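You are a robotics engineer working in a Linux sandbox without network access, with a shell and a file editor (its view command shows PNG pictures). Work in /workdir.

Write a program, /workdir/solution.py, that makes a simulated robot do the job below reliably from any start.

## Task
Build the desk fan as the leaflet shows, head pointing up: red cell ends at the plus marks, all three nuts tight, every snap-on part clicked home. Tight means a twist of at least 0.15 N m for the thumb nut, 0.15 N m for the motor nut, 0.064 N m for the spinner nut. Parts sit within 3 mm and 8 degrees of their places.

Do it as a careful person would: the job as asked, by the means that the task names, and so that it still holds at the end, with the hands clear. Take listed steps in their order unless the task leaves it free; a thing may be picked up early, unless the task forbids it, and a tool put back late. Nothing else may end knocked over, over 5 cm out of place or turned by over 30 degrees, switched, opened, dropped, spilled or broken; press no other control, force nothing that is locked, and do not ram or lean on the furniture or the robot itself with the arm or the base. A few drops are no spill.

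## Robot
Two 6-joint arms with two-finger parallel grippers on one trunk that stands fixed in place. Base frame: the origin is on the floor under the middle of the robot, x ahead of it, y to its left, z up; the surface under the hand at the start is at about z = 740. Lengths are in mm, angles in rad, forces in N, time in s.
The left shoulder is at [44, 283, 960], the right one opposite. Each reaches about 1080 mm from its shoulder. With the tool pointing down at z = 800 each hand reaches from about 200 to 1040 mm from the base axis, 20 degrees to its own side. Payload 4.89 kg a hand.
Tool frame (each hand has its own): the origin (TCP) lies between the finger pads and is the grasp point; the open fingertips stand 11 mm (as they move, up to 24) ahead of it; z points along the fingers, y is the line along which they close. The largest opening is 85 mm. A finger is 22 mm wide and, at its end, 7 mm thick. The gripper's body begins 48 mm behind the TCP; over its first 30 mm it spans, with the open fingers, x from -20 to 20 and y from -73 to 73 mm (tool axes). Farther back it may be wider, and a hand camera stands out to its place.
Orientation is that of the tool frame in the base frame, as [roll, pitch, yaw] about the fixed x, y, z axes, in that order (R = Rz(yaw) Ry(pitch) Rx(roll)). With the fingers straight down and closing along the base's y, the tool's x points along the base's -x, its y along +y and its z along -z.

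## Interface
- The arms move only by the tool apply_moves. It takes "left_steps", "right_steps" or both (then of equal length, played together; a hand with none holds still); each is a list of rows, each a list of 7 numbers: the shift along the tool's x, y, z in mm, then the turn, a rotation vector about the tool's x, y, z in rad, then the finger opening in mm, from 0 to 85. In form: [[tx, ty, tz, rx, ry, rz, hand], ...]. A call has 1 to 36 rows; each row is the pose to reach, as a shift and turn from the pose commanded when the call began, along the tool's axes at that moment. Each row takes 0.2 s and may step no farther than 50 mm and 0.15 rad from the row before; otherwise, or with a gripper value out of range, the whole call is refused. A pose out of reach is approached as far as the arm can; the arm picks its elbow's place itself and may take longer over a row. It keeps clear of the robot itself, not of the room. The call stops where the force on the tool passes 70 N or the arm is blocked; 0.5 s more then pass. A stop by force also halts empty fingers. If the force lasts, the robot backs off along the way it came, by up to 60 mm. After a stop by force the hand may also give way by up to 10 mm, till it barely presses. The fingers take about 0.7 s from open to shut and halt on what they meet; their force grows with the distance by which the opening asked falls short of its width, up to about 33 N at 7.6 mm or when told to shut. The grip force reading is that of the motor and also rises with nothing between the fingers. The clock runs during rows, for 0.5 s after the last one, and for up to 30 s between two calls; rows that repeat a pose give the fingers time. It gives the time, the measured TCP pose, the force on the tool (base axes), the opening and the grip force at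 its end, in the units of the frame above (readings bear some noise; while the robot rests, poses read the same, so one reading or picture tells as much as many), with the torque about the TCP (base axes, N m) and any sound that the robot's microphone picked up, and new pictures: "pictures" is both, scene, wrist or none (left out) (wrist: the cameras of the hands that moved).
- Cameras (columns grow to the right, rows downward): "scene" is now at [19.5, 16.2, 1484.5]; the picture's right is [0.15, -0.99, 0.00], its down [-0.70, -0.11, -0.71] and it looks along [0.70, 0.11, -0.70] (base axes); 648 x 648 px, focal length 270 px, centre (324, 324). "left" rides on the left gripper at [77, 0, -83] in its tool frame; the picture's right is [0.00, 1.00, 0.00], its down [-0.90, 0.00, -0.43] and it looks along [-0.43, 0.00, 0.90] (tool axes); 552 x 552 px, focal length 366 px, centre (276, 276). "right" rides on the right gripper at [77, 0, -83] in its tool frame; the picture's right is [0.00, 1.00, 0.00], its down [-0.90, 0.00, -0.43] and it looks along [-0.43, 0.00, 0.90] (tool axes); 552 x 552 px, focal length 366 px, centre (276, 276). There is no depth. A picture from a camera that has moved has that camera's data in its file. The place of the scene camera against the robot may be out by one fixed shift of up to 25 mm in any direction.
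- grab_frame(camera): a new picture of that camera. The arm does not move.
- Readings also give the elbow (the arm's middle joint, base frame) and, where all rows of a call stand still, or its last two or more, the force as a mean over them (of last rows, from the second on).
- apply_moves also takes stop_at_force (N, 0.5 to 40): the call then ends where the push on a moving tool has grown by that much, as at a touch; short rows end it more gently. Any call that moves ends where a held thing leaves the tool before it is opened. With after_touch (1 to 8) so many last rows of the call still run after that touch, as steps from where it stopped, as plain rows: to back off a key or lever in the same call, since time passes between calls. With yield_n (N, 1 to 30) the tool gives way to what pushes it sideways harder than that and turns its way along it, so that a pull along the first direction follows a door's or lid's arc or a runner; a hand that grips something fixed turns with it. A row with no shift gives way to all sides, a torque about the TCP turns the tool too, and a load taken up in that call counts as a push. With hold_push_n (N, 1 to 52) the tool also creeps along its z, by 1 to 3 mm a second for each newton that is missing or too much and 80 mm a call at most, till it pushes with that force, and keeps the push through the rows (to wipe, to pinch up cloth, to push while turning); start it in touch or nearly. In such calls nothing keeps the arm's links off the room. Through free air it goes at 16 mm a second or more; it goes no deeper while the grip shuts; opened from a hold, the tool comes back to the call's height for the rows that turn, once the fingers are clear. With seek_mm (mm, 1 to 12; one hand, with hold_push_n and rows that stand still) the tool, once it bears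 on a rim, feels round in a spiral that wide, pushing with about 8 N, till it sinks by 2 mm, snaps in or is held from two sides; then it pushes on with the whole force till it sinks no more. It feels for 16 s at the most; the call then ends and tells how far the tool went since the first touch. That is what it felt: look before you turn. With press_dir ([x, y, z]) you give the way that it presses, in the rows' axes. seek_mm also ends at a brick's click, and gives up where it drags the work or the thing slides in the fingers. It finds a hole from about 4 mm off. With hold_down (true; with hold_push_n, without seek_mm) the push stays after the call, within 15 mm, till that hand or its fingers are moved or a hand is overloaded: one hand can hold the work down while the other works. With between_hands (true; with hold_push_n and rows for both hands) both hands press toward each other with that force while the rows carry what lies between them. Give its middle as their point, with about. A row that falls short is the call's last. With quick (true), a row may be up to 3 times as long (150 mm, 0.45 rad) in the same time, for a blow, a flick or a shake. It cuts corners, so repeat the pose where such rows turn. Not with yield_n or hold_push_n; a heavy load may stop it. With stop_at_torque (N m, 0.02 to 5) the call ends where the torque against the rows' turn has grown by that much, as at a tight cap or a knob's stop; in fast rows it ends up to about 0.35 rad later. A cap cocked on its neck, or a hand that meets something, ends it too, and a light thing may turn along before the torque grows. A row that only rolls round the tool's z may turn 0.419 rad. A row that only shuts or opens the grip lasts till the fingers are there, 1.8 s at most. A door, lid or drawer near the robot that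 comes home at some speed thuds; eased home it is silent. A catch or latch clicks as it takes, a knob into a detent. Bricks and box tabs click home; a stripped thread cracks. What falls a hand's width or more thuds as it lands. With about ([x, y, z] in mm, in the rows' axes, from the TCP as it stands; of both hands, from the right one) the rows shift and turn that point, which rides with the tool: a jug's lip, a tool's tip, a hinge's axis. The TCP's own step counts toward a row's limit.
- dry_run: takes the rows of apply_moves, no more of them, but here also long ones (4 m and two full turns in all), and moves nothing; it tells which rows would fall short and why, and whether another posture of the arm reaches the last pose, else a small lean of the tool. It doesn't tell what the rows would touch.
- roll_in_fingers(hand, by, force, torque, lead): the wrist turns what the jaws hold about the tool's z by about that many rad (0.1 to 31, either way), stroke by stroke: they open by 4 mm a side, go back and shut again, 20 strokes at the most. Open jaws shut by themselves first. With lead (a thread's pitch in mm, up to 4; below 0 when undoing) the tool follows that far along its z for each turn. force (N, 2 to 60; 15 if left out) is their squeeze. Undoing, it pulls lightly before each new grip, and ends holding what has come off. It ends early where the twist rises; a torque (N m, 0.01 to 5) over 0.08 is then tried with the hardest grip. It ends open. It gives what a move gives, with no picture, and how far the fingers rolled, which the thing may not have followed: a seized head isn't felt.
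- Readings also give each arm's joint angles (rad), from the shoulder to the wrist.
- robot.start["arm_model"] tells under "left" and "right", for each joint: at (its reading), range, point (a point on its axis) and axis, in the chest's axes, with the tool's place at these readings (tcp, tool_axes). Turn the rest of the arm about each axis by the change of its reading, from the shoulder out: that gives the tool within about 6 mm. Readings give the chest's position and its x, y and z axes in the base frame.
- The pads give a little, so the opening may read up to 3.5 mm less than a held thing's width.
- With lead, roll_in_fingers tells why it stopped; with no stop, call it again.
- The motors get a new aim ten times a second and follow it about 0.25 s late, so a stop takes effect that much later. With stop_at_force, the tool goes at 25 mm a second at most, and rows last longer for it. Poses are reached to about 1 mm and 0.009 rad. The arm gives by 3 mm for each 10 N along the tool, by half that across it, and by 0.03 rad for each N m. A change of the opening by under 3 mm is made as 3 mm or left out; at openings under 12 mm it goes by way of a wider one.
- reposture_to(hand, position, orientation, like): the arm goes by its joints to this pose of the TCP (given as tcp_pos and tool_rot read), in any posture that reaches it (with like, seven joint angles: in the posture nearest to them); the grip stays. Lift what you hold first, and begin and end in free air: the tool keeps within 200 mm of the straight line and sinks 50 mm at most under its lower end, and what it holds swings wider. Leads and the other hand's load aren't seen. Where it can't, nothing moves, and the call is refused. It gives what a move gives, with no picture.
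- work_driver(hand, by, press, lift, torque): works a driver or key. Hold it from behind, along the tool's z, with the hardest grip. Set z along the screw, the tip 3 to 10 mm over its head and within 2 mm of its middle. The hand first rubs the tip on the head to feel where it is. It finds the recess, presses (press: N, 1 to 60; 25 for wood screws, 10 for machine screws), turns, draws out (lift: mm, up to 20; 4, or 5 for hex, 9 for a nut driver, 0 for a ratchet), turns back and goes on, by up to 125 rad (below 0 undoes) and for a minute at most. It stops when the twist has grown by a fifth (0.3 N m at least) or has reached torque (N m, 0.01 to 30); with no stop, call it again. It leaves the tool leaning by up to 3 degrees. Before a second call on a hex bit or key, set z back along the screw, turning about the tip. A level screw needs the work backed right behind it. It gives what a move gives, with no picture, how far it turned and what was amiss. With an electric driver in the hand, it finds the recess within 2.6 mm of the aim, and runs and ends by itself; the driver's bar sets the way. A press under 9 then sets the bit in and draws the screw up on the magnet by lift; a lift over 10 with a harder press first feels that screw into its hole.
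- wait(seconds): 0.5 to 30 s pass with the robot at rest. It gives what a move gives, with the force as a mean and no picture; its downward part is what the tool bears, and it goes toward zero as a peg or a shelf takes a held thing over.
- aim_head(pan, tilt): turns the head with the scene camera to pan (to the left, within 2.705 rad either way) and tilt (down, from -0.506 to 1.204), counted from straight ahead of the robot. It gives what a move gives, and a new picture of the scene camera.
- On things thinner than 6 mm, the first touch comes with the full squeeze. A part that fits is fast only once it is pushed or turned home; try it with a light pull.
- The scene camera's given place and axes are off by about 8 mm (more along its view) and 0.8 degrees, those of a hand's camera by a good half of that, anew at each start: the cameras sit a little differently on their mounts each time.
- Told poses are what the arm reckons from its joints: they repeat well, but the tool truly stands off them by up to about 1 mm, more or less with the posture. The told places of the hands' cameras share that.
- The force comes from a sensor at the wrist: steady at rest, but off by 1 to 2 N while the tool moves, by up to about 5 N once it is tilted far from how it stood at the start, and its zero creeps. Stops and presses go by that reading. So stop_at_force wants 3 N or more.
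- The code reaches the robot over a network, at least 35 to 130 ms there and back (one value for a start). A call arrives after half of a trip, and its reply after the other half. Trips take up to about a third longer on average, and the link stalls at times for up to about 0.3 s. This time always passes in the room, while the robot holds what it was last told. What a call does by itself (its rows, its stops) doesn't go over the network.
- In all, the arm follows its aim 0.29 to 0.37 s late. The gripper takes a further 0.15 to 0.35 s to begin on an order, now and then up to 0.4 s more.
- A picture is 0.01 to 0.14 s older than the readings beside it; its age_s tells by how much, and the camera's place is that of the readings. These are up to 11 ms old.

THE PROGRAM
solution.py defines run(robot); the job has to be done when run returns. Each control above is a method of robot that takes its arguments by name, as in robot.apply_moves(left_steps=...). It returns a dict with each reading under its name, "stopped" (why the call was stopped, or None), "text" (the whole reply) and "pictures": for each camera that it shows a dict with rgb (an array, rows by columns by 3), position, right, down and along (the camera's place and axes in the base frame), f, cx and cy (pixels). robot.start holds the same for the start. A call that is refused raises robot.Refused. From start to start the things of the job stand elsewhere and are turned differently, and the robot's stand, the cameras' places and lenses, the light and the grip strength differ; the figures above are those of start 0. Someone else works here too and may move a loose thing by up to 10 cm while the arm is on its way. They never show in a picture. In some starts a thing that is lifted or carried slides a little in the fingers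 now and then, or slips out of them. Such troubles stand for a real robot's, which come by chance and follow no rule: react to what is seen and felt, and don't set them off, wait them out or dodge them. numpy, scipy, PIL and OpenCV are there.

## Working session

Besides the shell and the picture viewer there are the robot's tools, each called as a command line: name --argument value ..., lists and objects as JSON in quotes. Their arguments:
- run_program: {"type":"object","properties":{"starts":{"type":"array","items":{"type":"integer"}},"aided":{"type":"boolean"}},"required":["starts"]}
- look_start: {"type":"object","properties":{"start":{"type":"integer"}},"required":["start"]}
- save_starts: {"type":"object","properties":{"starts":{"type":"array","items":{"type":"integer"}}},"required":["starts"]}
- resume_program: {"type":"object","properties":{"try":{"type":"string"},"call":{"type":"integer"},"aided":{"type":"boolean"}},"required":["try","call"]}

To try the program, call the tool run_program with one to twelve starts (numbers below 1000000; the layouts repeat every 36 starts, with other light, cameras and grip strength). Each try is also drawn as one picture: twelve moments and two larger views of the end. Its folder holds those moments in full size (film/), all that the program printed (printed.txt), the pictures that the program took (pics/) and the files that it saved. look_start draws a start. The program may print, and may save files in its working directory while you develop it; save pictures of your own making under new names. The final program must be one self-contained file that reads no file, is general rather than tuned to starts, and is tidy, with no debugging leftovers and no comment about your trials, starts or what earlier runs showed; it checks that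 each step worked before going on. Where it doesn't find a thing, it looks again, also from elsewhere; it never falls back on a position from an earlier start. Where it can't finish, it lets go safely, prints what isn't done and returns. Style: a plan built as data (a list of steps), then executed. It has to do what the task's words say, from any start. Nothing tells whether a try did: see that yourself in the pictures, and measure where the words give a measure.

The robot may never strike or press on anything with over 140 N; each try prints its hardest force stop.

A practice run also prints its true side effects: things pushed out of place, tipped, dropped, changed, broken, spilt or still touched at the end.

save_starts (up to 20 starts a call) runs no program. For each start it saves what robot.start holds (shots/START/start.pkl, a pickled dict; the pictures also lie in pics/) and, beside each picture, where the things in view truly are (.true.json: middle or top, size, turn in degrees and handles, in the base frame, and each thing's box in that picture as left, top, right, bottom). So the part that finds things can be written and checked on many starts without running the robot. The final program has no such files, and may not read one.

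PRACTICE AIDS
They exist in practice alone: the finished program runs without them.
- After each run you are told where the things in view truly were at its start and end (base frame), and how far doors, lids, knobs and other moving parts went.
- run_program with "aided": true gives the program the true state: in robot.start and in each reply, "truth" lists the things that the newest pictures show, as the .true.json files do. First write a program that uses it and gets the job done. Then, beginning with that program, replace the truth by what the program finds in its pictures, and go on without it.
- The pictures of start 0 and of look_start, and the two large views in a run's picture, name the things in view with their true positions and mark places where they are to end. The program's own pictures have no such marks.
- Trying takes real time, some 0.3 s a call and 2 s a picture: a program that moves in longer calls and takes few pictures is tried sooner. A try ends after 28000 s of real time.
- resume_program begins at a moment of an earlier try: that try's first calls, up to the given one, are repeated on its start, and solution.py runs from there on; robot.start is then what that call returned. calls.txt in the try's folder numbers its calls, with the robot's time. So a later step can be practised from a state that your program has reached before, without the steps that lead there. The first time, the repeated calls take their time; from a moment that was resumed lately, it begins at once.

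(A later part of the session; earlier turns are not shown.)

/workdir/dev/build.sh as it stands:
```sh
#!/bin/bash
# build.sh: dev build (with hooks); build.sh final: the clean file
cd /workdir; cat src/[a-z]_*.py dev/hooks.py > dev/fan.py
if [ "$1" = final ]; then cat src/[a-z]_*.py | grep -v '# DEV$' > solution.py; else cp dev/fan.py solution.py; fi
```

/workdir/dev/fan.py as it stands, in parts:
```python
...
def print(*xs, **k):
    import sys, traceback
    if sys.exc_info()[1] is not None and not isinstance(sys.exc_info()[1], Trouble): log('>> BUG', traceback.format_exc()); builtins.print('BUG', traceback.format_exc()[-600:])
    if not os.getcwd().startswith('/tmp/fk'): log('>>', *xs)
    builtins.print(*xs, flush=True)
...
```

run_program --starts '[120,121,122,123,124,125,126,127,144,145,146,147]' --aided true

```text
start 120: the program ran to its end; ended at 2066 s after 959 calls; force stops 0; side effects: none; picture: runs/022_start120/film.png
truly, at the start (base frame, mm): round fan base middle [777.0, -30.0, 772.0], turned -93.0 degrees; steel ballast middle [656.0, 66.0, 750.0], turned 104.0 degrees; long cell middle [649.0, 449.0, 749.0], turned 36.0 degrees; long cell middle [610.0, 327.0, 749.0], turned -117.0 degrees; fan yoke middle [794.0, 161.0, 781.0], turned -105.0 degrees; motor guard middle [704.0, -220.0, 769.0], turned -90.0 degrees; large motor middle [659.0, -10.0, 774.0], turned 168.0 degrees; large rotor middle [837.0, 368.0, 751.0], turned -73.0 degrees; domed guard middle [941.0, -478.0, 759.0], turned -22.0 degrees; speed board middle [890.0, 238.0, 755.0], turned -57.0 degrees; base deck middle [659.0, 186.0, 750.0], turned -85.0 degrees; speed knob middle [1028.0, 263.0, 747.0], turned 119.0 degrees; thumb nut middle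 [631.0, -85.0, 748.0], turned 87.0 degrees; pivot cap middle [984.0, 36.0, 748.0], turned 133.0 degrees; pivot cap middle [924.0, -20.0, 748.0], turned 140.0 degrees; motor nut middle [936.0, -151.0, 749.0], turned 150.0 degrees
truly, at the end (base frame, mm): round fan base middle [780.0, -31.0, 772.0], turned -92.0 degrees; fan yoke middle [781.0, -30.0, 823.0], turned 88.0 degrees; motor guard middle [781.0, -31.0, 845.0], turned -92.0 degrees; large rotor middle [783.0, -31.0, 864.0], turned -92.0 degrees; domed guard middle [781.0, -31.0, 889.0], turned 88.0 degrees; base deck middle [780.0, -31.0, 776.0], turned -92.0 degrees; speed knob middle [737.0, -29.0, 781.0], turned -92.0 degrees; pivot cap middle [777.0, -116.0, 864.0], turned -92.0 degrees; pivot cap middle [784.0, 56.0, 864.0], turned 88.0 degrees; motor nut middle [781.0, -31.0, 843.0], turned 178.0 degrees; guard rivet middle [864.0, -34.0, 878.0], turned -36.0 degrees; guard rivet middle [698.0, -27.0, 878.0], turned -83.0 degrees; hub plug middle [781.0, -31.0, 907.0], turned -158.0 degrees; cell holder middle [692.0, 330.0, 750.0], turned -87.0 degrees
ballast: the ballast slipped out of the fingers.
The pivot cap has shifted in the fingers.
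The fan is built.

start 121: the program ran to its end; ended at 1909 s after 877 calls; force stops 0; side effects: none; picture: runs/022_start121/film.png
truly, at the start (base frame, mm): round fan base middle [765.0, 30.0, 772.0], turned -103.0 degrees; steel ballast middle [851.0, 254.0, 750.0], turned 98.0 degrees; long cell middle [713.0, 524.0, 749.0], turned -56.0 degrees; long cell middle [755.0, 440.0, 749.0], turned 28.0 degrees; fan yoke middle [785.0, 224.0, 781.0], turned -94.0 degrees; motor guard middle [683.0, -175.0, 769.0], turned -86.0 degrees; large motor middle [824.0, -118.0, 774.0], turned 78.0 degrees; large rotor middle [943.0, 449.0, 751.0], turned -44.0 degrees; domed guard middle [945.0, -400.0, 759.0], turned -38.0 degrees; speed board middle [919.0, 215.0, 755.0], turned 16.0 degrees; base deck middle [637.0, 214.0, 750.0], turned -80.0 degrees; speed knob middle [863.0, 153.0, 747.0], turned -143.0 degrees; thumb nut middle [594.0, 4.0, 748.0], turned 39.0 degrees; pivot cap middle [926.0, 132.0, 748.0], turned -70.0 degrees; pivot cap middle [948.0, 5.0, 748.0], turned -178.0 degrees; motor nut middle [844.0, -214.0, 749.0], turned -163.0 degrees
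truly, at the end (base frame, mm): round fan base middle [767.0, 32.0, 772.0], turned -101.0 degrees; fan yoke middle [767.0, 33.0, 823.0], turned -102.0 degrees; motor guard middle [767.0, 33.0, 845.0], turned -102.0 degrees; large rotor middle [770.0, 33.0, 864.0], turned -102.0 degrees; domed guard middle [767.0, 33.0, 889.0], turned 78.0 degrees; base deck middle [767.0, 32.0, 776.0], turned -102.0 degrees; speed knob middle [725.0, 41.0, 781.0], turned -101.0 degrees; pivot cap middle [749.0, -51.0, 864.0], turned 78.0 degrees; pivot cap middle [785.0, 117.0, 864.0], turned -102.0 degrees; motor nut middle [767.0, 33.0, 843.0], turned -145.0 degrees; guard rivet middle [848.0, 16.0, 878.0], turned -98.0 degrees; guard rivet middle [686.0, 51.0, 878.0], turned -172.0 degrees; hub plug middle [767.0, 33.0, 907.0], turned 103.0 degrees; cell holder middle [642.0, 380.0, 750.0], turned -87.0 degrees
The motor guard has shifted in the fingers.
The fan is built.

start 122: the program ran to its end; ended at 1929 s after 882 calls; force stops 0; side effects: none; picture: runs/022_start122/film.png
truly, at the start (base frame, mm): round fan base middle [733.0, 30.0, 772.0], turned -90.0 degrees; steel ballast middle [549.0, 237.0, 750.0], turned 89.0 degrees; long cell middle [663.0, 421.0, 757.0], turned 2.0 degrees; long cell middle [630.0, 516.0, 749.0], turned -50.0 degrees; fan yoke middle [787.0, 229.0, 781.0], turned -84.0 degrees; motor guard middle [605.0, -175.0, 769.0], turned 4.0 degrees; large motor middle [915.0, -13.0, 774.0], turned 110.0 degrees; large rotor middle [901.0, 475.0, 751.0], turned 160.0 degrees; domed guard middle [897.0, -402.0, 759.0], turned 37.0 degrees; speed board middle [890.0, 50.0, 755.0], turned 163.0 degrees; base deck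 middle [659.0, 222.0, 750.0], turned -94.0 degrees; speed knob middle [875.0, 221.0, 747.0], turned 84.0 degrees; thumb nut middle [623.0, 5.0, 748.0], turned -113.0 degrees; pivot cap middle [885.0, 128.0, 748.0], turned -170.0 degrees; pivot cap middle [583.0, 83.0, 748.0], turned -141.0 degrees; motor nut middle [784.0, -172.0, 749.0], turned 115.0 degrees
truly, at the end (base frame, mm): round fan base middle [736.0, 29.0, 772.0], turned -92.0 degrees; fan yoke middle [736.0, 29.0, 823.0], turned -93.0 degrees; motor guard middle [736.0, 30.0, 845.0], turned 87.0 degrees; large rotor middle [734.0, 29.0, 864.0], turned 124.0 degrees; domed guard middle [736.0, 30.0, 889.0], turned 87.0 degrees; base deck middle [736.0, 29.0, 776.0], turned -91.0 degrees; speed knob middle [693.0, 31.0, 781.0], turned -89.0 degrees; pivot cap middle [732.0, -57.0, 864.0], turned 88.0 degrees; pivot cap middle [740.0, 115.0, 864.0], turned 87.0 degrees; motor nut middle [736.0, 30.0, 843.0], turned 127.0 degrees; guard rivet middle [819.0, 26.0, 878.0], turned -31.0 degrees; guard rivet middle [653.0, 34.0, 878.0], turned 0.0 degrees; hub plug middle [736.0, 30.0, 907.0], turned -64.0 degrees; cell holder middle [664.0, 387.0, 750.0], turned -88.0 degrees
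The speed board has shifted in the fingers.
The rotor has shifted in the fingers.
The spinner nut has shifted in the fingers.
The domed guard has shifted in the fingers.
hub plug: the hub plug slipped out of the fingers.
The fan is built.

start 123: the program ran to its end; ended at 1821 s after 840 calls; force stops 0; side effects: none; picture: runs/022_start123/film.png
truly, at the start (base frame, mm): round fan base middle [799.0, 137.0, 772.0], turned -94.0 degrees; steel ballast middle [664.0, 206.0, 750.0], turned 164.0 degrees; long cell middle [703.0, 640.0, 749.0], turned 134.0 degrees; long cell middle [655.0, 483.0, 753.0], turned 11.0 degrees; fan yoke middle [855.0, 354.0, 781.0], turned 84.0 degrees; motor guard middle [722.0, -70.0, 769.0], turned -86.0 degrees; large motor middle [858.0, -1.0, 774.0], turned -41.0 degrees; large rotor middle [1002.0, 582.0, 751.0], turned 81.0 degrees; domed guard middle [873.0, -303.0, 759.0], turned 86.0 degrees; speed board middle [960.0, 386.0, 755.0], turned -9.0 degrees; base deck middle [703.0, 316.0, 750.0], turned -88.0 degrees; speed knob middle [962.0, 321.0, 747.0], turned 139.0 degrees; thumb nut middle [620.0, 66.0, 748.0], turned -137.0 degrees; pivot cap middle [982.0, 269.0, 748.0], turned 110.0 degrees; pivot cap middle [924.0, 231.0, 748.0], turned -141.0 degrees; motor nut middle [886.0, -124.0, 749.0], turned -96.0 degrees
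truly, at the end (base frame, mm): round fan base middle [803.0, 135.0, 772.0], turned -96.0 degrees; fan yoke middle [803.0, 135.0, 823.0], turned -97.0 degrees; motor guard middle [804.0, 135.0, 845.0], turned -97.0 degrees; large rotor middle [803.0, 137.0, 864.0], turned 47.0 degrees; domed guard middle [803.0, 136.0, 889.0], turned 83.0 degrees; base deck middle [803.0, 135.0, 776.0], turned -97.0 degrees; speed knob middle [760.0, 140.0, 781.0], turned -96.0 degrees; pivot cap middle [814.0, 220.0, 864.0], turned 83.0 degrees; pivot cap middle [792.0, 49.0, 864.0], turned -97.0 degrees; motor nut middle [804.0, 135.0, 843.0], turned -102.0 degrees; guard rivet middle [721.0, 146.0, 878.0], turned -78.0 degrees; guard rivet middle [886.0, 124.0, 878.0], turned -50.0 degrees; hub plug middle [803.0, 136.0, 907.0], turned 157.0 degrees; cell holder middle [728.0, 486.0, 750.0], turned -88.0 degrees
The yoke has shifted in the fingers.
The fan is built.

start 124: the program ran to its end; ended at 1929 s after 891 calls; force stops 0; side effects: none; picture: runs/022_start124/film.png
truly, at the start (base frame, mm): round fan base middle [641.0, -11.0, 772.0], turned -88.0 degrees; steel ballast middle [468.0, 33.0, 750.0], turned -7.0 degrees; long cell middle [528.0, 354.0, 757.0], turned -1.0 degrees; long cell middle [527.0, 316.0, 757.0], turned -1.0 degrees; fan yoke middle [687.0, 196.0, 781.0], turned -90.0 degrees; motor guard middle [610.0, -222.0, 769.0], turned -94.0 degrees; large motor middle [531.0, -28.0, 774.0], turned -42.0 degrees; large rotor middle [804.0, 443.0, 751.0], turned 9.0 degrees; domed guard middle [677.0, -458.0, 759.0], turned 32.0 degrees; speed board middle [839.0, 199.0, 755.0], turned -30.0 degrees; base deck middle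 [573.0, 166.0, 750.0], turned -83.0 degrees; speed knob middle [750.0, -86.0, 747.0], turned -28.0 degrees; thumb nut middle [495.0, -88.0, 748.0], turned 167.0 degrees; pivot cap middle [829.0, 131.0, 748.0], turned -105.0 degrees; pivot cap middle [797.0, 86.0, 748.0], turned -63.0 degrees; motor nut middle [820.0, -236.0, 749.0], turned -69.0 degrees
truly, at the end (base frame, mm): round fan base middle [642.0, -12.0, 772.0], turned -88.0 degrees; fan yoke middle [642.0, -13.0, 823.0], turned -88.0 degrees; motor guard middle [642.0, -12.0, 845.0], turned -88.0 degrees; large rotor middle [643.0, -9.0, 864.0], turned -15.0 degrees; domed guard middle [641.0, -12.0, 889.0], turned 92.0 degrees; base deck middle [642.0, -12.0, 776.0], turned -88.0 degrees; speed knob middle [599.0, -13.0, 781.0], turned -88.0 degrees; pivot cap middle [645.0, -98.0, 864.0], turned 92.0 degrees; pivot cap middle [640.0, 73.0, 864.0], turned -88.0 degrees; motor nut middle [642.0, -12.0, 843.0], turned -36.0 degrees; guard rivet middle [559.0, -15.0, 878.0], turned 173.0 degrees; guard rivet middle [725.0, -10.0, 878.0], turned 171.0 degrees; hub plug middle [641.0, -12.0, 907.0], turned 13.0 degrees; cell holder middle [527.0, 320.0, 750.0], turned -91.0 degrees
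ballast: the fingers did not close on the ballast.
ballast: the ballast is no longer as it was.
The ballast has shifted in the fingers.
The spinner nut has shifted in the fingers.
The fan is built.

start 125: the program ran to its end; ended at 2649 s after 1208 calls; force stops 0; side effects: none; picture: runs/022_start125/film.png
truly, at the start (base frame, mm): round fan base middle [760.0, 125.0, 772.0], turned -97.0 degrees; steel ballast middle [628.0, 193.0, 750.0], turned -73.0 degrees; long cell middle [626.0, 401.0, 749.0], turned -30.0 degrees; long cell middle [613.0, 563.0, 749.0], turned -48.0 degrees; fan yoke middle [836.0, 359.0, 781.0], turned -92.0 degrees; motor guard middle [704.0, -94.0, 769.0], turned -86.0 degrees; large motor middle [907.0, 79.0, 774.0], turned -134.0 degrees; large rotor middle [1001.0, 572.0, 751.0], turned -23.0 degrees; domed guard middle [799.0, -310.0, 759.0], turned 179.0 degrees; speed board middle [949.0, 339.0, 755.0], turned 1.0 degrees; base deck middle [690.0, 312.0, 750.0], turned -90.0 degrees; speed knob middle [1089.0, 332.0, 747.0], turned -4.0 degrees; thumb nut middle [619.0, 49.0, 748.0], turned 109.0 degrees; pivot cap middle [888.0, 187.0, 748.0], turned -37.0 degrees; pivot cap middle [964.0, 115.0, 748.0], turned -29.0 degrees; motor nut middle [870.0, 4.0, 749.0], turned -93.0 degrees
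truly, at the end (base frame, mm): round fan base middle [763.0, 136.0, 772.0], turned -94.0 degrees; fan yoke middle [763.0, 136.0, 823.0], turned 86.0 degrees; motor guard middle [763.0, 137.0, 845.0], turned -94.0 degrees; large rotor middle [766.0, 138.0, 864.0], turned -56.0 degrees; domed guard middle [763.0, 136.0, 889.0], turned -94.0 degrees; base deck middle [763.0, 136.0, 776.0], turned -93.0 degrees; speed knob middle [720.0, 139.0, 781.0], turned -95.0 degrees; pivot cap middle [756.0, 51.0, 864.0], turned 85.0 degrees; pivot cap middle [769.0, 222.0, 864.0], turned -95.0 degrees; motor nut middle [763.0, 137.0, 843.0], turned -128.0 degrees; guard rivet middle [846.0, 130.0, 878.0], turned -172.0 degrees; guard rivet middle [680.0, 143.0, 878.0], turned 26.0 degrees; hub plug middle [763.0, 136.0, 907.0], turned 162.0 degrees; cell holder middle [715.0, 488.0, 750.0], turned -77.0 degrees
Trouble: the push pin is no longer as it was.
right camera trued up: the motor guard is no longer as it was.
motor guard: the motor guard is no longer as it was.
Trouble: the motor guard met something on its way down.
Trouble: the motor guard met something on its way down.
The motor guard has shifted in the fingers.
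The motor guard has shifted in the fingers.
second pivot cap: no hand can take the pivot cap.
Trouble: the pivot cap slipped out of the fingers.
The rotor has shifted in the fingers.
second push pin: the push pin is no longer as it was.
The fan is built.

start 126: the program ran to its end; ended at 1930 s after 905 calls; force stops 0; side effects: none; picture: runs/022_start126/film.png
truly, at the start (base frame, mm): round fan base middle [790.0, 70.0, 772.0], turned -90.0 degrees; steel ballast middle [628.0, 114.0, 750.0], turned -89.0 degrees; long cell middle [632.0, 388.0, 754.0], turned 161.0 degrees; long cell middle [631.0, 457.0, 749.0], turned 91.0 degrees; fan yoke middle [925.0, 214.0, 781.0], turned -81.0 degrees; motor guard middle [722.0, -120.0, 769.0], turned -86.0 degrees; large motor middle [1032.0, -133.0, 774.0], turned -108.0 degrees; large rotor middle [878.0, 567.0, 751.0], turned 106.0 degrees; domed guard middle [845.0, -348.0, 759.0], turned 74.0 degrees; speed board middle [961.0, 439.0, 755.0], turned 5.0 degrees; base deck middle [719.0, 260.0, 750.0], turned -84.0 degrees; speed knob middle [990.0, 253.0, 747.0], turned 10.0 degrees; thumb nut middle [672.0, 34.0, 748.0], turned -149.0 degrees; pivot cap middle [901.0, 406.0, 748.0], turned -74.0 degrees; pivot cap middle [965.0, 78.0, 748.0], turned -166.0 degrees; motor nut middle [936.0, -30.0, 749.0], turned 105.0 degrees
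truly, at the end (base frame, mm): round fan base middle [794.0, 69.0, 772.0], turned -93.0 degrees; fan yoke middle [794.0, 69.0, 823.0], turned -94.0 degrees; motor guard middle [794.0, 69.0, 845.0], turned -94.0 degrees; large rotor middle [792.0, 69.0, 864.0], turned 87.0 degrees; domed guard middle [794.0, 69.0, 889.0], turned 86.0 degrees; base deck middle [794.0, 69.0, 776.0], turned -93.0 degrees; speed knob middle [751.0, 71.0, 781.0], turned -93.0 degrees; pivot cap middle [800.0, 155.0, 864.0], turned -93.0 degrees; pivot cap middle [788.0, -17.0, 864.0], turned -94.0 degrees; motor nut middle [794.0, 69.0, 843.0], turned 100.0 degrees; guard rivet middle [711.0, 74.0, 878.0], turned 100.0 degrees; guard rivet middle [877.0, 63.0, 878.0], turned 79.0 degrees; hub plug middle [794.0, 69.0, 907.0], turned -108.0 degrees; cell holder middle [691.0, 431.0, 750.0], turned -89.0 degrees
The fan is built.

start 127: the program ran to its end; ended at 2102 s after 1001 calls; force stops 0; side effects: none; picture: runs/022_start127/film.png
truly, at the start (base frame, mm): round fan base middle [822.0, -12.0, 772.0], turned -89.0 degrees; steel ballast middle [619.0, 16.0, 750.0], turned 23.0 degrees; long cell middle [717.0, 394.0, 757.0], turned 4.0 degrees; long cell middle [630.0, 360.0, 749.0], turned -122.0 degrees; fan yoke middle [883.0, 195.0, 781.0], turned -87.0 degrees; motor guard middle [686.0, -229.0, 769.0], turned 0.0 degrees; large motor middle [839.0, -168.0, 774.0], turned 155.0 degrees; large rotor middle [956.0, 413.0, 751.0], turned 4.0 degrees; domed guard middle [974.0, -388.0, 759.0], turned -47.0 degrees; speed board middle [1000.0, 296.0, 755.0], turned 137.0 degrees; base deck middle [751.0, 190.0, 750.0], turned -71.0 degrees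; speed knob middle [951.0, 42.0, 747.0], turned -171.0 degrees; thumb nut middle [694.0, 38.0, 748.0], turned -92.0 degrees; pivot cap middle [852.0, -223.0, 748.0], turned 55.0 degrees; pivot cap middle [1009.0, 185.0, 748.0], turned -77.0 degrees; motor nut middle [970.0, -196.0, 749.0], turned 121.0 degrees
truly, at the end (base frame, mm): round fan base middle [823.0, -9.0, 772.0], turned -91.0 degrees; fan yoke middle [824.0, -9.0, 823.0], turned -92.0 degrees; motor guard middle [824.0, -8.0, 845.0], turned 88.0 degrees; large rotor middle [825.0, -5.0, 864.0], turned -20.0 degrees; domed guard middle [824.0, -8.0, 889.0], turned -92.0 degrees; base deck middle [823.0, -9.0, 776.0], turned -91.0 degrees; speed knob middle [780.0, -9.0, 781.0], turned -90.0 degrees; pivot cap middle [820.0, -95.0, 864.0], turned 88.0 degrees; pivot cap middle [827.0, 77.0, 864.0], turned -92.0 degrees; motor nut middle [824.0, -8.0, 843.0], turned 76.0 degrees; guard rivet middle [741.0, -5.0, 878.0], turned 93.0 degrees; guard rivet middle [907.0, -12.0, 878.0], turned 120.0 degrees; hub plug middle [824.0, -8.0, 907.0], turned -111.0 degrees
The cell has shifted in the fingers.
The speed board has shifted in the fingers.
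yoke: the yoke slipped out of the fingers.
second push pin: the push pin is no longer as it was.
The fan is built.

start 144: the program ran to its end; ended at 1862 s after 855 calls; force stops 0; side effects: none; picture: runs/022_start144/film.png
truly, at the start (base frame, mm): round fan base middle [743.0, 121.0, 772.0], turned -91.0 degrees; steel ballast middle [926.0, 307.0, 750.0], turned 124.0 degrees; long cell middle [657.0, 509.0, 757.0], turned 2.0 degrees; long cell middle [652.0, 613.0, 749.0], turned -40.0 degrees; fan yoke middle [808.0, 351.0, 781.0], turned -79.0 degrees; motor guard middle [677.0, -65.0, 769.0], turned -89.0 degrees; large motor middle [869.0, 60.0, 774.0], turned 137.0 degrees; large rotor middle [854.0, 553.0, 751.0], turned -25.0 degrees; domed guard middle [877.0, -301.0, 759.0], turned 43.0 degrees; speed board middle [986.0, 386.0, 755.0], turned -32.0 degrees; base deck middle [674.0, 321.0, 750.0], turned -86.0 degrees; speed knob middle [894.0, 241.0, 747.0], turned 141.0 degrees; thumb nut middle [581.0, 141.0, 748.0], turned -31.0 degrees; pivot cap middle [932.0, 183.0, 748.0], turned -165.0 degrees; pivot cap middle [881.0, 146.0, 748.0], turned 66.0 degrees; motor nut middle [910.0, -67.0, 749.0], turned -150.0 degrees
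truly, at the end (base frame, mm): round fan base middle [743.0, 122.0, 772.0], turned -92.0 degrees; fan yoke middle [743.0, 122.0, 823.0], turned -93.0 degrees; motor guard middle [743.0, 122.0, 845.0], turned -93.0 degrees; large rotor middle [746.0, 124.0, 864.0], turned -57.0 degrees; domed guard middle [743.0, 122.0, 889.0], turned 87.0 degrees; base deck middle [743.0, 122.0, 776.0], turned -92.0 degrees; speed knob middle [700.0, 123.0, 781.0], turned -92.0 degrees; pivot cap middle [738.0, 36.0, 864.0], turned -93.0 degrees; pivot cap middle [747.0, 208.0, 864.0], turned -93.0 degrees; motor nut middle [743.0, 122.0, 843.0], turned -167.0 degrees; guard rivet middle [826.0, 117.0, 878.0], turned -34.0 degrees; guard rivet middle [660.0, 126.0, 878.0], turned -14.0 degrees; hub plug middle [743.0, 122.0, 907.0], turned -21.0 degrees; cell holder middle [659.0, 475.0, 750.0], turned -88.0 degrees
spinner nut: the fingers did not close on the spinner nut.
spinner nut: the spinner nut is no longer as it was.
The fan is built.

start 145: the program ran to its end; ended at 1887 s after 839 calls; force stops 0; side effects: none; picture: runs/022_start145/film.png
truly, at the start (base frame, mm): round fan base middle [639.0, 186.0, 772.0], turned -85.0 degrees; steel ballast middle [501.0, 255.0, 750.0], turned 112.0 degrees; long cell middle [593.0, 697.0, 749.0], turned 115.0 degrees; long cell middle [552.0, 613.0, 749.0], turned 0.0 degrees; fan yoke middle [738.0, 446.0, 781.0], turned 50.0 degrees; motor guard middle [575.0, -11.0, 769.0], turned -96.0 degrees; large motor middle [648.0, -167.0, 774.0], turned 69.0 degrees; large rotor middle [855.0, 638.0, 751.0], turned -83.0 degrees; domed guard middle [822.0, -160.0, 759.0], turned 7.0 degrees; speed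 board middle [816.0, 311.0, 755.0], turned 60.0 degrees; base deck middle [536.0, 380.0, 750.0], turned -87.0 degrees; thumb nut middle [507.0, 155.0, 748.0], turned 57.0 degrees; pivot cap middle [811.0, 195.0, 748.0], turned -97.0 degrees; pivot cap middle [786.0, 147.0, 748.0], turned -121.0 degrees; motor nut middle [722.0, -21.0, 749.0], turned -91.0 degrees; spinner nut middle [574.0, -215.0, 748.0], turned 88.0 degrees
truly, at the end (base frame, mm): round fan base middle [642.0, 187.0, 772.0], turned -87.0 degrees; fan yoke middle [642.0, 188.0, 823.0], turned -87.0 degrees; motor guard middle [643.0, 188.0, 845.0], turned -87.0 degrees; large rotor middle [646.0, 188.0, 864.0], turned -88.0 degrees; domed guard middle [643.0, 188.0, 889.0], turned 93.0 degrees; base deck middle [642.0, 187.0, 776.0], turned -86.0 degrees; speed knob middle [599.0, 185.0, 781.0], turned -86.0 degrees; pivot cap middle [646.0, 102.0, 864.0], turned 92.0 degrees; pivot cap middle [638.0, 274.0, 864.0], turned -88.0 degrees; motor nut middle [643.0, 188.0, 843.0], turned -72.0 degrees; guard rivet middle [560.0, 184.0, 878.0], turned 15.0 degrees; guard rivet middle [726.0, 192.0, 878.0], turned 54.0 degrees; hub plug middle [643.0, 188.0, 907.0], turned -73.0 degrees; cell holder middle [542.0, 530.0, 750.0], turned -87.0 degrees
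The fan is built.

start 146: the program ran to its end; ended at 1857 s after 869 calls; force stops 0; side effects: none; picture: runs/022_start146/film.png
truly, at the start (base frame, mm): round fan base middle [708.0, -30.0, 772.0], turned -91.0 degrees; steel ballast middle [810.0, 146.0, 750.0], turned -106.0 degrees; long cell middle [599.0, 456.0, 749.0], turned -178.0 degrees; long cell middle [737.0, 435.0, 749.0], turned 25.0 degrees; fan yoke middle [748.0, 209.0, 781.0], turned -85.0 degrees; motor guard middle [673.0, -222.0, 769.0], turned -88.0 degrees; large motor middle [807.0, -183.0, 774.0], turned -143.0 degrees; large rotor middle [919.0, 409.0, 751.0], turned 86.0 degrees; domed guard middle [803.0, -501.0, 759.0], turned 69.0 degrees; speed board middle [883.0, -34.0, 755.0], turned -41.0 degrees; base deck middle [631.0, 169.0, 750.0], turned 87.0 degrees; speed knob middle [877.0, 247.0, 747.0], turned 19.0 degrees; thumb nut middle [583.0, 51.0, 748.0], turned -45.0 degrees; pivot cap middle [901.0, 144.0, 748.0], turned 23.0 degrees; pivot cap middle [930.0, 84.0, 748.0], turned -25.0 degrees; motor nut middle [888.0, -267.0, 749.0], turned -156.0 degrees
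truly, at the end (base frame, mm): round fan base middle [709.0, -29.0, 772.0], turned -93.0 degrees; fan yoke middle [709.0, -29.0, 823.0], turned -95.0 degrees; motor guard middle [709.0, -29.0, 845.0], turned -95.0 degrees; large rotor middle [706.0, -29.0, 864.0], turned 86.0 degrees; domed guard middle [709.0, -30.0, 889.0], turned 85.0 degrees; base deck middle [709.0, -29.0, 776.0], turned -93.0 degrees; speed knob middle [666.0, -27.0, 781.0], turned -93.0 degrees; pivot cap middle [717.0, 56.0, 864.0], turned -95.0 degrees; pivot cap middle [702.0, -115.0, 864.0], turned -95.0 degrees; motor nut middle [709.0, -29.0, 843.0], turned -131.0 degrees; guard rivet middle [792.0, -36.0, 878.0], turned -101.0 degrees; guard rivet middle [627.0, -22.0, 878.0], turned -145.0 degrees; hub plug middle [709.0, -30.0, 907.0], turned -73.0 degrees; cell holder middle [651.0, 323.0, 750.0], turned -86.0 degrees
The yoke has shifted in the fingers.
The pivot cap has shifted in the fingers.
The fan is built.

start 147: the program ran to its end; ended at 1920 s after 907 calls; force stops 0; side effects: none; picture: runs/022_start147/film.png
truly, at the start (base frame, mm): round fan base middle [723.0, 22.0, 772.0], turned -96.0 degrees; steel ballast middle [585.0, 93.0, 750.0], turned -92.0 degrees; long cell middle [612.0, 552.0, 749.0], turned 144.0 degrees; long cell middle [693.0, 486.0, 749.0], turned -98.0 degrees; fan yoke middle [777.0, 219.0, 781.0], turned -88.0 degrees; motor guard middle [668.0, -173.0, 769.0], turned -90.0 degrees; large motor middle [846.0, 103.0, 774.0], turned 22.0 degrees; large rotor middle [829.0, 448.0, 751.0], turned -87.0 degrees; domed guard middle [853.0, -406.0, 759.0], turned -101.0 degrees; speed board middle [932.0, 25.0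, 755.0], turned -66.0 degrees; base deck middle [648.0, 216.0, 750.0], turned -86.0 degrees; speed knob middle [941.0, 297.0, 747.0], turned -5.0 degrees; thumb nut middle [598.0, -38.0, 748.0], turned -137.0 degrees; pivot cap middle [876.0, 205.0, 748.0], turned 56.0 degrees; pivot cap middle [866.0, -229.0, 748.0], turned -153.0 degrees; motor nut middle [834.0, -118.0, 749.0], turned -6.0 degrees
truly, at the end (base frame, mm): round fan base middle [729.0, 19.0, 772.0], turned -90.0 degrees; fan yoke middle [730.0, 20.0, 823.0], turned -91.0 degrees; motor guard middle [729.0, 21.0, 845.0], turned -91.0 degrees; large rotor middle [729.0, 18.0, 864.0], turned -163.0 degrees; domed guard middle [729.0, 20.0, 889.0], turned -91.0 degrees; base deck middle [729.0, 19.0, 776.0], turned -91.0 degrees; speed knob middle [686.0, 19.0, 781.0], turned -92.0 degrees; pivot cap middle [731.0, 106.0, 864.0], turned -91.0 degrees; pivot cap middle [728.0, -66.0, 864.0], turned -91.0 degrees; motor nut middle [729.0, 21.0, 843.0], turned 8.0 degrees; guard rivet middle [812.0, 19.0, 878.0], turned -12.0 degrees; guard rivet middle [646.0, 22.0, 878.0], turned -47.0 degrees; hub plug middle [729.0, 20.0, 907.0], turned -148.0 degrees; cell holder middle [642.0, 380.0, 750.0], turned -87.0 degrees
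The cell has shifted in the fingers.
speed board: the fingers did not close on the speed board.
speed board: the speed board is no longer as it was.
The fan is built.
```

```bash
cd /workdir; dev/build.sh final; for s in 120 121 122 123 124 125 126 127 144 145 146 147; do grep -h -E "twists|crack|pop" runs/022_start$s/log.txt | sed -e 's/ zero.*sank.*\(,\|\[\) *\([-0-9.]*\)\]/ s\2/' -e 's/0\.\([0-9]\)\([],]\)/0.\10\2/g' -e 's/\([[ -]\)0\./\1/g' -e 's/,//g' -e 's/.*twists .00 /[/' | awk '{n=NF; if(n>7){printf "..%s %s %s %s %s | ", $(n-4),$(n-3),$(n-2),$(n-1),$n} else printf "%s | ", $0}'; echo " <$s"; done; grep -h " leave " runs/022_start*/log.txt | sed -e 's/.*leave //' -e 's/np.float64//g' | python3 -c "
import sys,re,collections
c=collections.defaultdict(list)
for l in sys.stdin:
    name=l.split('(')[0]; m=re.findall(r'\(\(?(inf|[-0-9.]+)\)?, \(?([0-9.]+)\)?\)',l)
    c[name].append((m[0][0]=='inf',round(float(m[0][1]))))
for k,v in c.items(): print(k,dict(collections.Counter(v)))
"
```

```text
..20 20 21 27] s2.6 | [28] s0.2 | [20 21 15 19 31] s2.4 | [22 33] s0.4 | ..08 01 12 22] s2.1 | [29] s0.2 |  <120
..19 24 23 28] s0.5 | [28] s0.0 | [31] s0.0 | [31] s0.2 | [09 10 09 09 10 22] s0.2 | [34] s0.2 |  <121
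..21 25 24 26] s3.1 | [27] s0.0 | [14 25 28] s0.0 | [36] s0.1 | ..12 11 12 19] s0.5 | [32] s0.2 |  <122
..23 23 25 28] s0.2 | [29] s0.1 | [18 17 25 31] s0.4 | [27] s0.3 | [10 12 13] s0.0 | [11 41] s0.0 |  <123
..21 20 23 28] s3.9 | [25 28] s0.5 | [25 27] s0.4 | [38] s0.1 | [09 11 11 11 11 16] s0.1 | [21] s0.3 |  <124
..21 19 25 27] s0.2 | [33] s0.0 | [38] s0.0 | [41] s0.0 | [12 11 17] s0.1 | [16] s0.2 |  <125
..24 22 25 28] s0.2 | [33] s0.2 | [16 18 26] s0.2 | [25 37] s0.3 | ..09 09 09 22] s1.2 | [27] s0.2 |  <126
..22 23 23 31] s4.1 | [21 25 21 30] s0.6 | [16 28] s-1 | [35] s0.0 | [09 12 09 10 18] s0.5 | [25] s0.2 |  <127
..21 25 24 29] s1.1 | [30] s0.0 | [13 19 26] s0.6 | [33] s0.2 | [09 07 10 19] s0.2 | [24] s0.2 |  <144
..22 23 25 27] s0.3 | [30] s0.0 | [13 23 23 28] s0.9 | [29] s0.2 | [11 11 12 13] s0.0 | [40] s0.0 |  <145
..22 22 25 27] s3.2 | [29] s0.1 | [15 24 34] s0.1 | [29] s0.2 | [10 10 03 11 14] s0.0 | [25] s0.2 |  <146
..24 24 21 27] s3.7 | [28] s-1 | [14 22 25 34] s2.2 | [38] s0.4 | ..11 12 11 19] s2.0 | [26] s0.2 |  <147
ballast {(False, 43): 8, (False, 42): 4}
cell {(False, 22): 18, (False, 25): 5, (True, 22): 1, (False, 76): 1}
speed board {(False, 17): 11, (False, 13): 1}
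deck {(False, 55): 4, (False, 54): 3, (False, 53): 5}
speed knob {(False, 35): 12, (False, 34): 2}
pivot cap {(False, 52): 26, (False, 27): 6, (False, 20): 1}
motor nut {(False, 59): 7, (False, 60): 10}
yoke {(False, 41): 12}
thumb nut {(False, 41): 9, (False, 40): 3}
motor guard {(False, 49): 7, (False, 51): 5, (False, 50): 2}
motor {(False, 17): 10, (False, 16): 2}
rotor {(False, 38): 4, (False, 39): 8}
spinner nut {(False, 36): 7, (False, 37): 6}
domed guard {(False, 48): 8, (False, 47): 4}
push pin {(False, 24): 24}
hub plug {(False, 49): 8, (False, 48): 4}
```

```bash
cd /workdir && grep -n -E "^==|^>>" runs/022_start125/log.txt | head -50 | cut -c1-110 | tr '\n' ';'; echo; sed -n 1,32p runs/022_start125/log.txt | cut -c1-190
```

```text
1:== parts found @0 t=0 cpu=1 mem=89 13:16;35:>> Trouble: the push pin is no longer as it was.;36:== right camera trued up @115 t=237 cpu=71 mem=517 13:23;40:>> right camera trued up: the motor guard is no longer as it was.;41:== right camera trued up @131 t=272 cpu=75 mem=517 13:24;43:== left camera trued up @141 t=288 cpu=77 mem=517 13:24;45:== ballast @152 t=312 cpu=79 mem=517 13:25;60:== first cell @183 t=375 cpu=87 mem=517 13:26;76:== second cell @208 t=427 cpu=90 mem=517 13:27;93:== speed board @233 t=481 cpu=93 mem=517 13:28;111:== deck @261 t=537 cpu=96 mem=517 13:29;133:== speed knob @293 t=605 cpu=99 mem=517 13:31;160:== far parts fetched @339 t=705 cpu=108 mem=517 13:33;170:== yoke @358 t=762 cpu=122 mem=517 13:35;185:== thumb nut @385 t=819 cpu=125 mem=517 13:36;211:== motor guard @487 t=1047 cpu=129 mem=517 13:44;219:>> motor guard: the motor guard is no longer as it was.;228:>> Trouble: the motor guard met something on its way down.;230:>> Trouble: the motor guard met something on its way down.;246:>> The motor guard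 has shifted in the fingers.;250:== motor guard @548 t=1211 cpu=160 mem=517 13:48;264:>> The motor guard has shifted in the fingers.;271:== first pivot cap @591 t=1292 cpu=169 mem=517 13:50;293:== second pivot cap @637 t=1400 cpu=176 mem=517 13:53;294:>> second pivot cap: no hand can take the pivot cap.;301:>> Trouble: the pivot cap slipped out of the fingers.;333:== second pivot cap @743 t=1653 cpu=209 mem=517 13:58;348:== pivot caps pushed home @776 t=1719 cpu=213 mem=517 13:59;370:== motor @802 t=1784 cpu=217 mem=517 14:01;385:== motor nut @827 t=1835 cpu=220 mem=517 14:02;405:== rotor @886 t=1957 cpu=224 mem=517 14:07;413:>> The rotor has shifted in the fingers.;420:== spinner nut @912 t=2010 cpu=227 mem=517 14:09;445:== domed guard @1003 t=2212 cpu=230 mem=517 14:17;460:== first push pin @1035 t=2279 cpu=237 mem=517 14:19;476:== second push pin @1069 t=2357 cpu=248 mem=517 14:21;483:>> second push pin: the push pin is no longer as it was.;484:== second push pin @1074 t=2381 cpu=260 mem=517 14:21;503:== push pins pushed home @1142 t=2500 cpu=273 mem=517 14:23;527:== hub plug @1172 t=2573 cpu=277 mem=517 14:25;545:== pivot caps still home @1207 t=2642 cpu=283 mem=517 14:27;550:>> The fan is built.;
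== parts found @0 t=0 cpu=1 mem=89 13:16
  [34] missing ['push pin']
  [34] finds 0.38(969.8,746.6,739.7 y-11.3 t24.7) 0.38(947.5,745.9,743.3 y131.6 t55.2) 0.37(986.9,746.1,742.6 y49.2 t73.8) 0.36(925.4,746.8,739.9 y120.2 t17.4)
  [41] made out push pin(978.0,745.6,754.1 y104.6 t113.8) 0.18 True 
  [47] made out push pin(975.5,751.9,755.4 y89.1 t115.5) 0.19 True 
  [53] made out push pin(943.6,761.8,742.6 y-118.0 t71.6) 0.19 True 
  [59] fan base(759.5,126.1,740.2 y-97.2 t0.0) [-0.12 -0.34 -0.16] r[ 0. -0.  0.] s0.80/1465 spun [-0.12 -0.34 -0.22] r[ 0. -0.  0.] s0.80/1465 [1.66 1.65]
  [67] finds 0.22(795.7,169.9,748.9 y-114.1 t71.5) 0.22(772.1,86.3,767.9 y-22.4 t144.4) 0.21(788.3,139.7,754.3 y-10.5 t100.1) 0.21(780.8,160.1,766.5 y-119.2 t143.4)
  [73] made out push pin(776.6,157.8,748.5 y-90.0 t80.4) 0.28 True 
  [79] made out push pin(768.0,90.0,748.5 y-97.6 t80.6) 0.26 True 
  [110] stock motor guard(704.7,-95.1,740.4 y-85.7 t0.1) [ 0.04 -0.41  0.07] r[-0. -0. -0.] s0.89/758 0.76
  [110] stock yoke(835.5,360.2,739.9 y87.6 t0.0) [-0.08  0.09  0.16] r[0.  0.  0.2] s0.92/445 0.91
  [110] stock domed guard(799.7,-310.8,740.3 y-1.4 t0.1) [ 0.   -0.42  0.22] r[-0.  0.  0.] s0.95/699 0.88
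  [110] stock deck(688.9,312.4,740.0 y-90.3 t0.1) [ 0.17 -0.12 -0.18] r[ 0.   0.  -0.2] s0.88/602 0.85
  [110] stock rotor(999.6,570.1,740.4 y48.7 t0.1) [-0.33 -0.16 -0.29] r[0.  0.  0.1] s0.98/348 0.75
  [110] stock cell holder(714.4,488.9,739.7 y-77.5 t0.1) [-0.31 -0.33  0.39] r[ 0.  -0.   0.3] s0.87/436 0.86
  [110] stock pivot cap(887.7,188.0,739.9 y143.6 t0.0) [ 1.51 -1.5   0.44] r[ 0.  -0.   0.1] s0.82/206 0.81
  [110] stock spinner nut(652.1,-331.0,740.3 y-0.0 t0.0) [-0.06 -0.44  0.21] r[-0. -0.  0.] s0.87/146 0.87
  [110] stock motor nut(870.4,4.3,739.3 y0.0 t0.0) [ 0.16 -1.38  1.77] r[ 0.  0. -0.] s0.99/256 0.96
  [110] stock speed knob(1088.3,332.6,740.1 y-2.1 t0.0) [ 0.15 -0.21  0.2 ] r[ 0.  -0.   0.1] s0.85/112 0.84
  [110] stock thumb nut(619.8,49.3,739.1 y0.0 t0.0) [ 0.16 -1.33  1.29] r[-0.  0.  0.] s0.91/324 0.86
  [110] stock speed board(948.5,339.6,739.7 y1.2 t0.0) [-0.29 -0.07 -0.28] r[ 0.  -0.   0.2] s0.89/320 0.76
  [110] stock pivot cap(965.1,115.7,739.1 y150.2 t0.0) [ 0.96 -1.15  0.65] r[ 0.  -0.   0.2] s0.80/200 0.79
  [110] stock cell(625.2,401.9,740.0 y-29.7 t0.0) [-0.25 -0.22 -0.08] r[-0. -0.  0.] s0.84/244 0.65
  [110] stock ballast(628.2,193.2,739.8 y0.0 t0.0) [ 0.58 -0.4  -1.27] r[-0. -0. -0.] s0.75/345 0.72
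  [110] stock motor(907.9,79.8,738.9 y46.2 t0.0) [ 0.26 -0.68 -0.02] r[ 0.  -0.   0.6] s0.69/373 0.60
  [110] stock cell(612.8,563.8,740.1 y-47.6 t0.0) [-0.38 -0.4   0.15] r[ 0.   0.  -0.1] s0.80/218 0.57
  [110] stock hub plug(961.1,-50.0,740.0 y-0.0 t0.0) [-0.15 -0.74  0.84] r[-0.  0. -0.] s0.82/453 0.82
  [110] stock push pin(746.0,648.0,740.0 y0.0 t0.0) [-0.2  -0.04 -0.44] r[-0. -0.  0.] s0.88/154 0.84
  [110] missing []
  [115] stock cell holder(714.1,488.6,740.1 y-77.2 t0.1) [ 0.94  0.08 -0.92] r[ 0.1 -0.  -0.1] s0.79/366 0.78
  [115] stock cell(625.0,401.7,740.0 y-29.7 t0.0) [ 0.34 -0.22  0.05] r[-0. -0. -0.] s0.76/153 0.58
```

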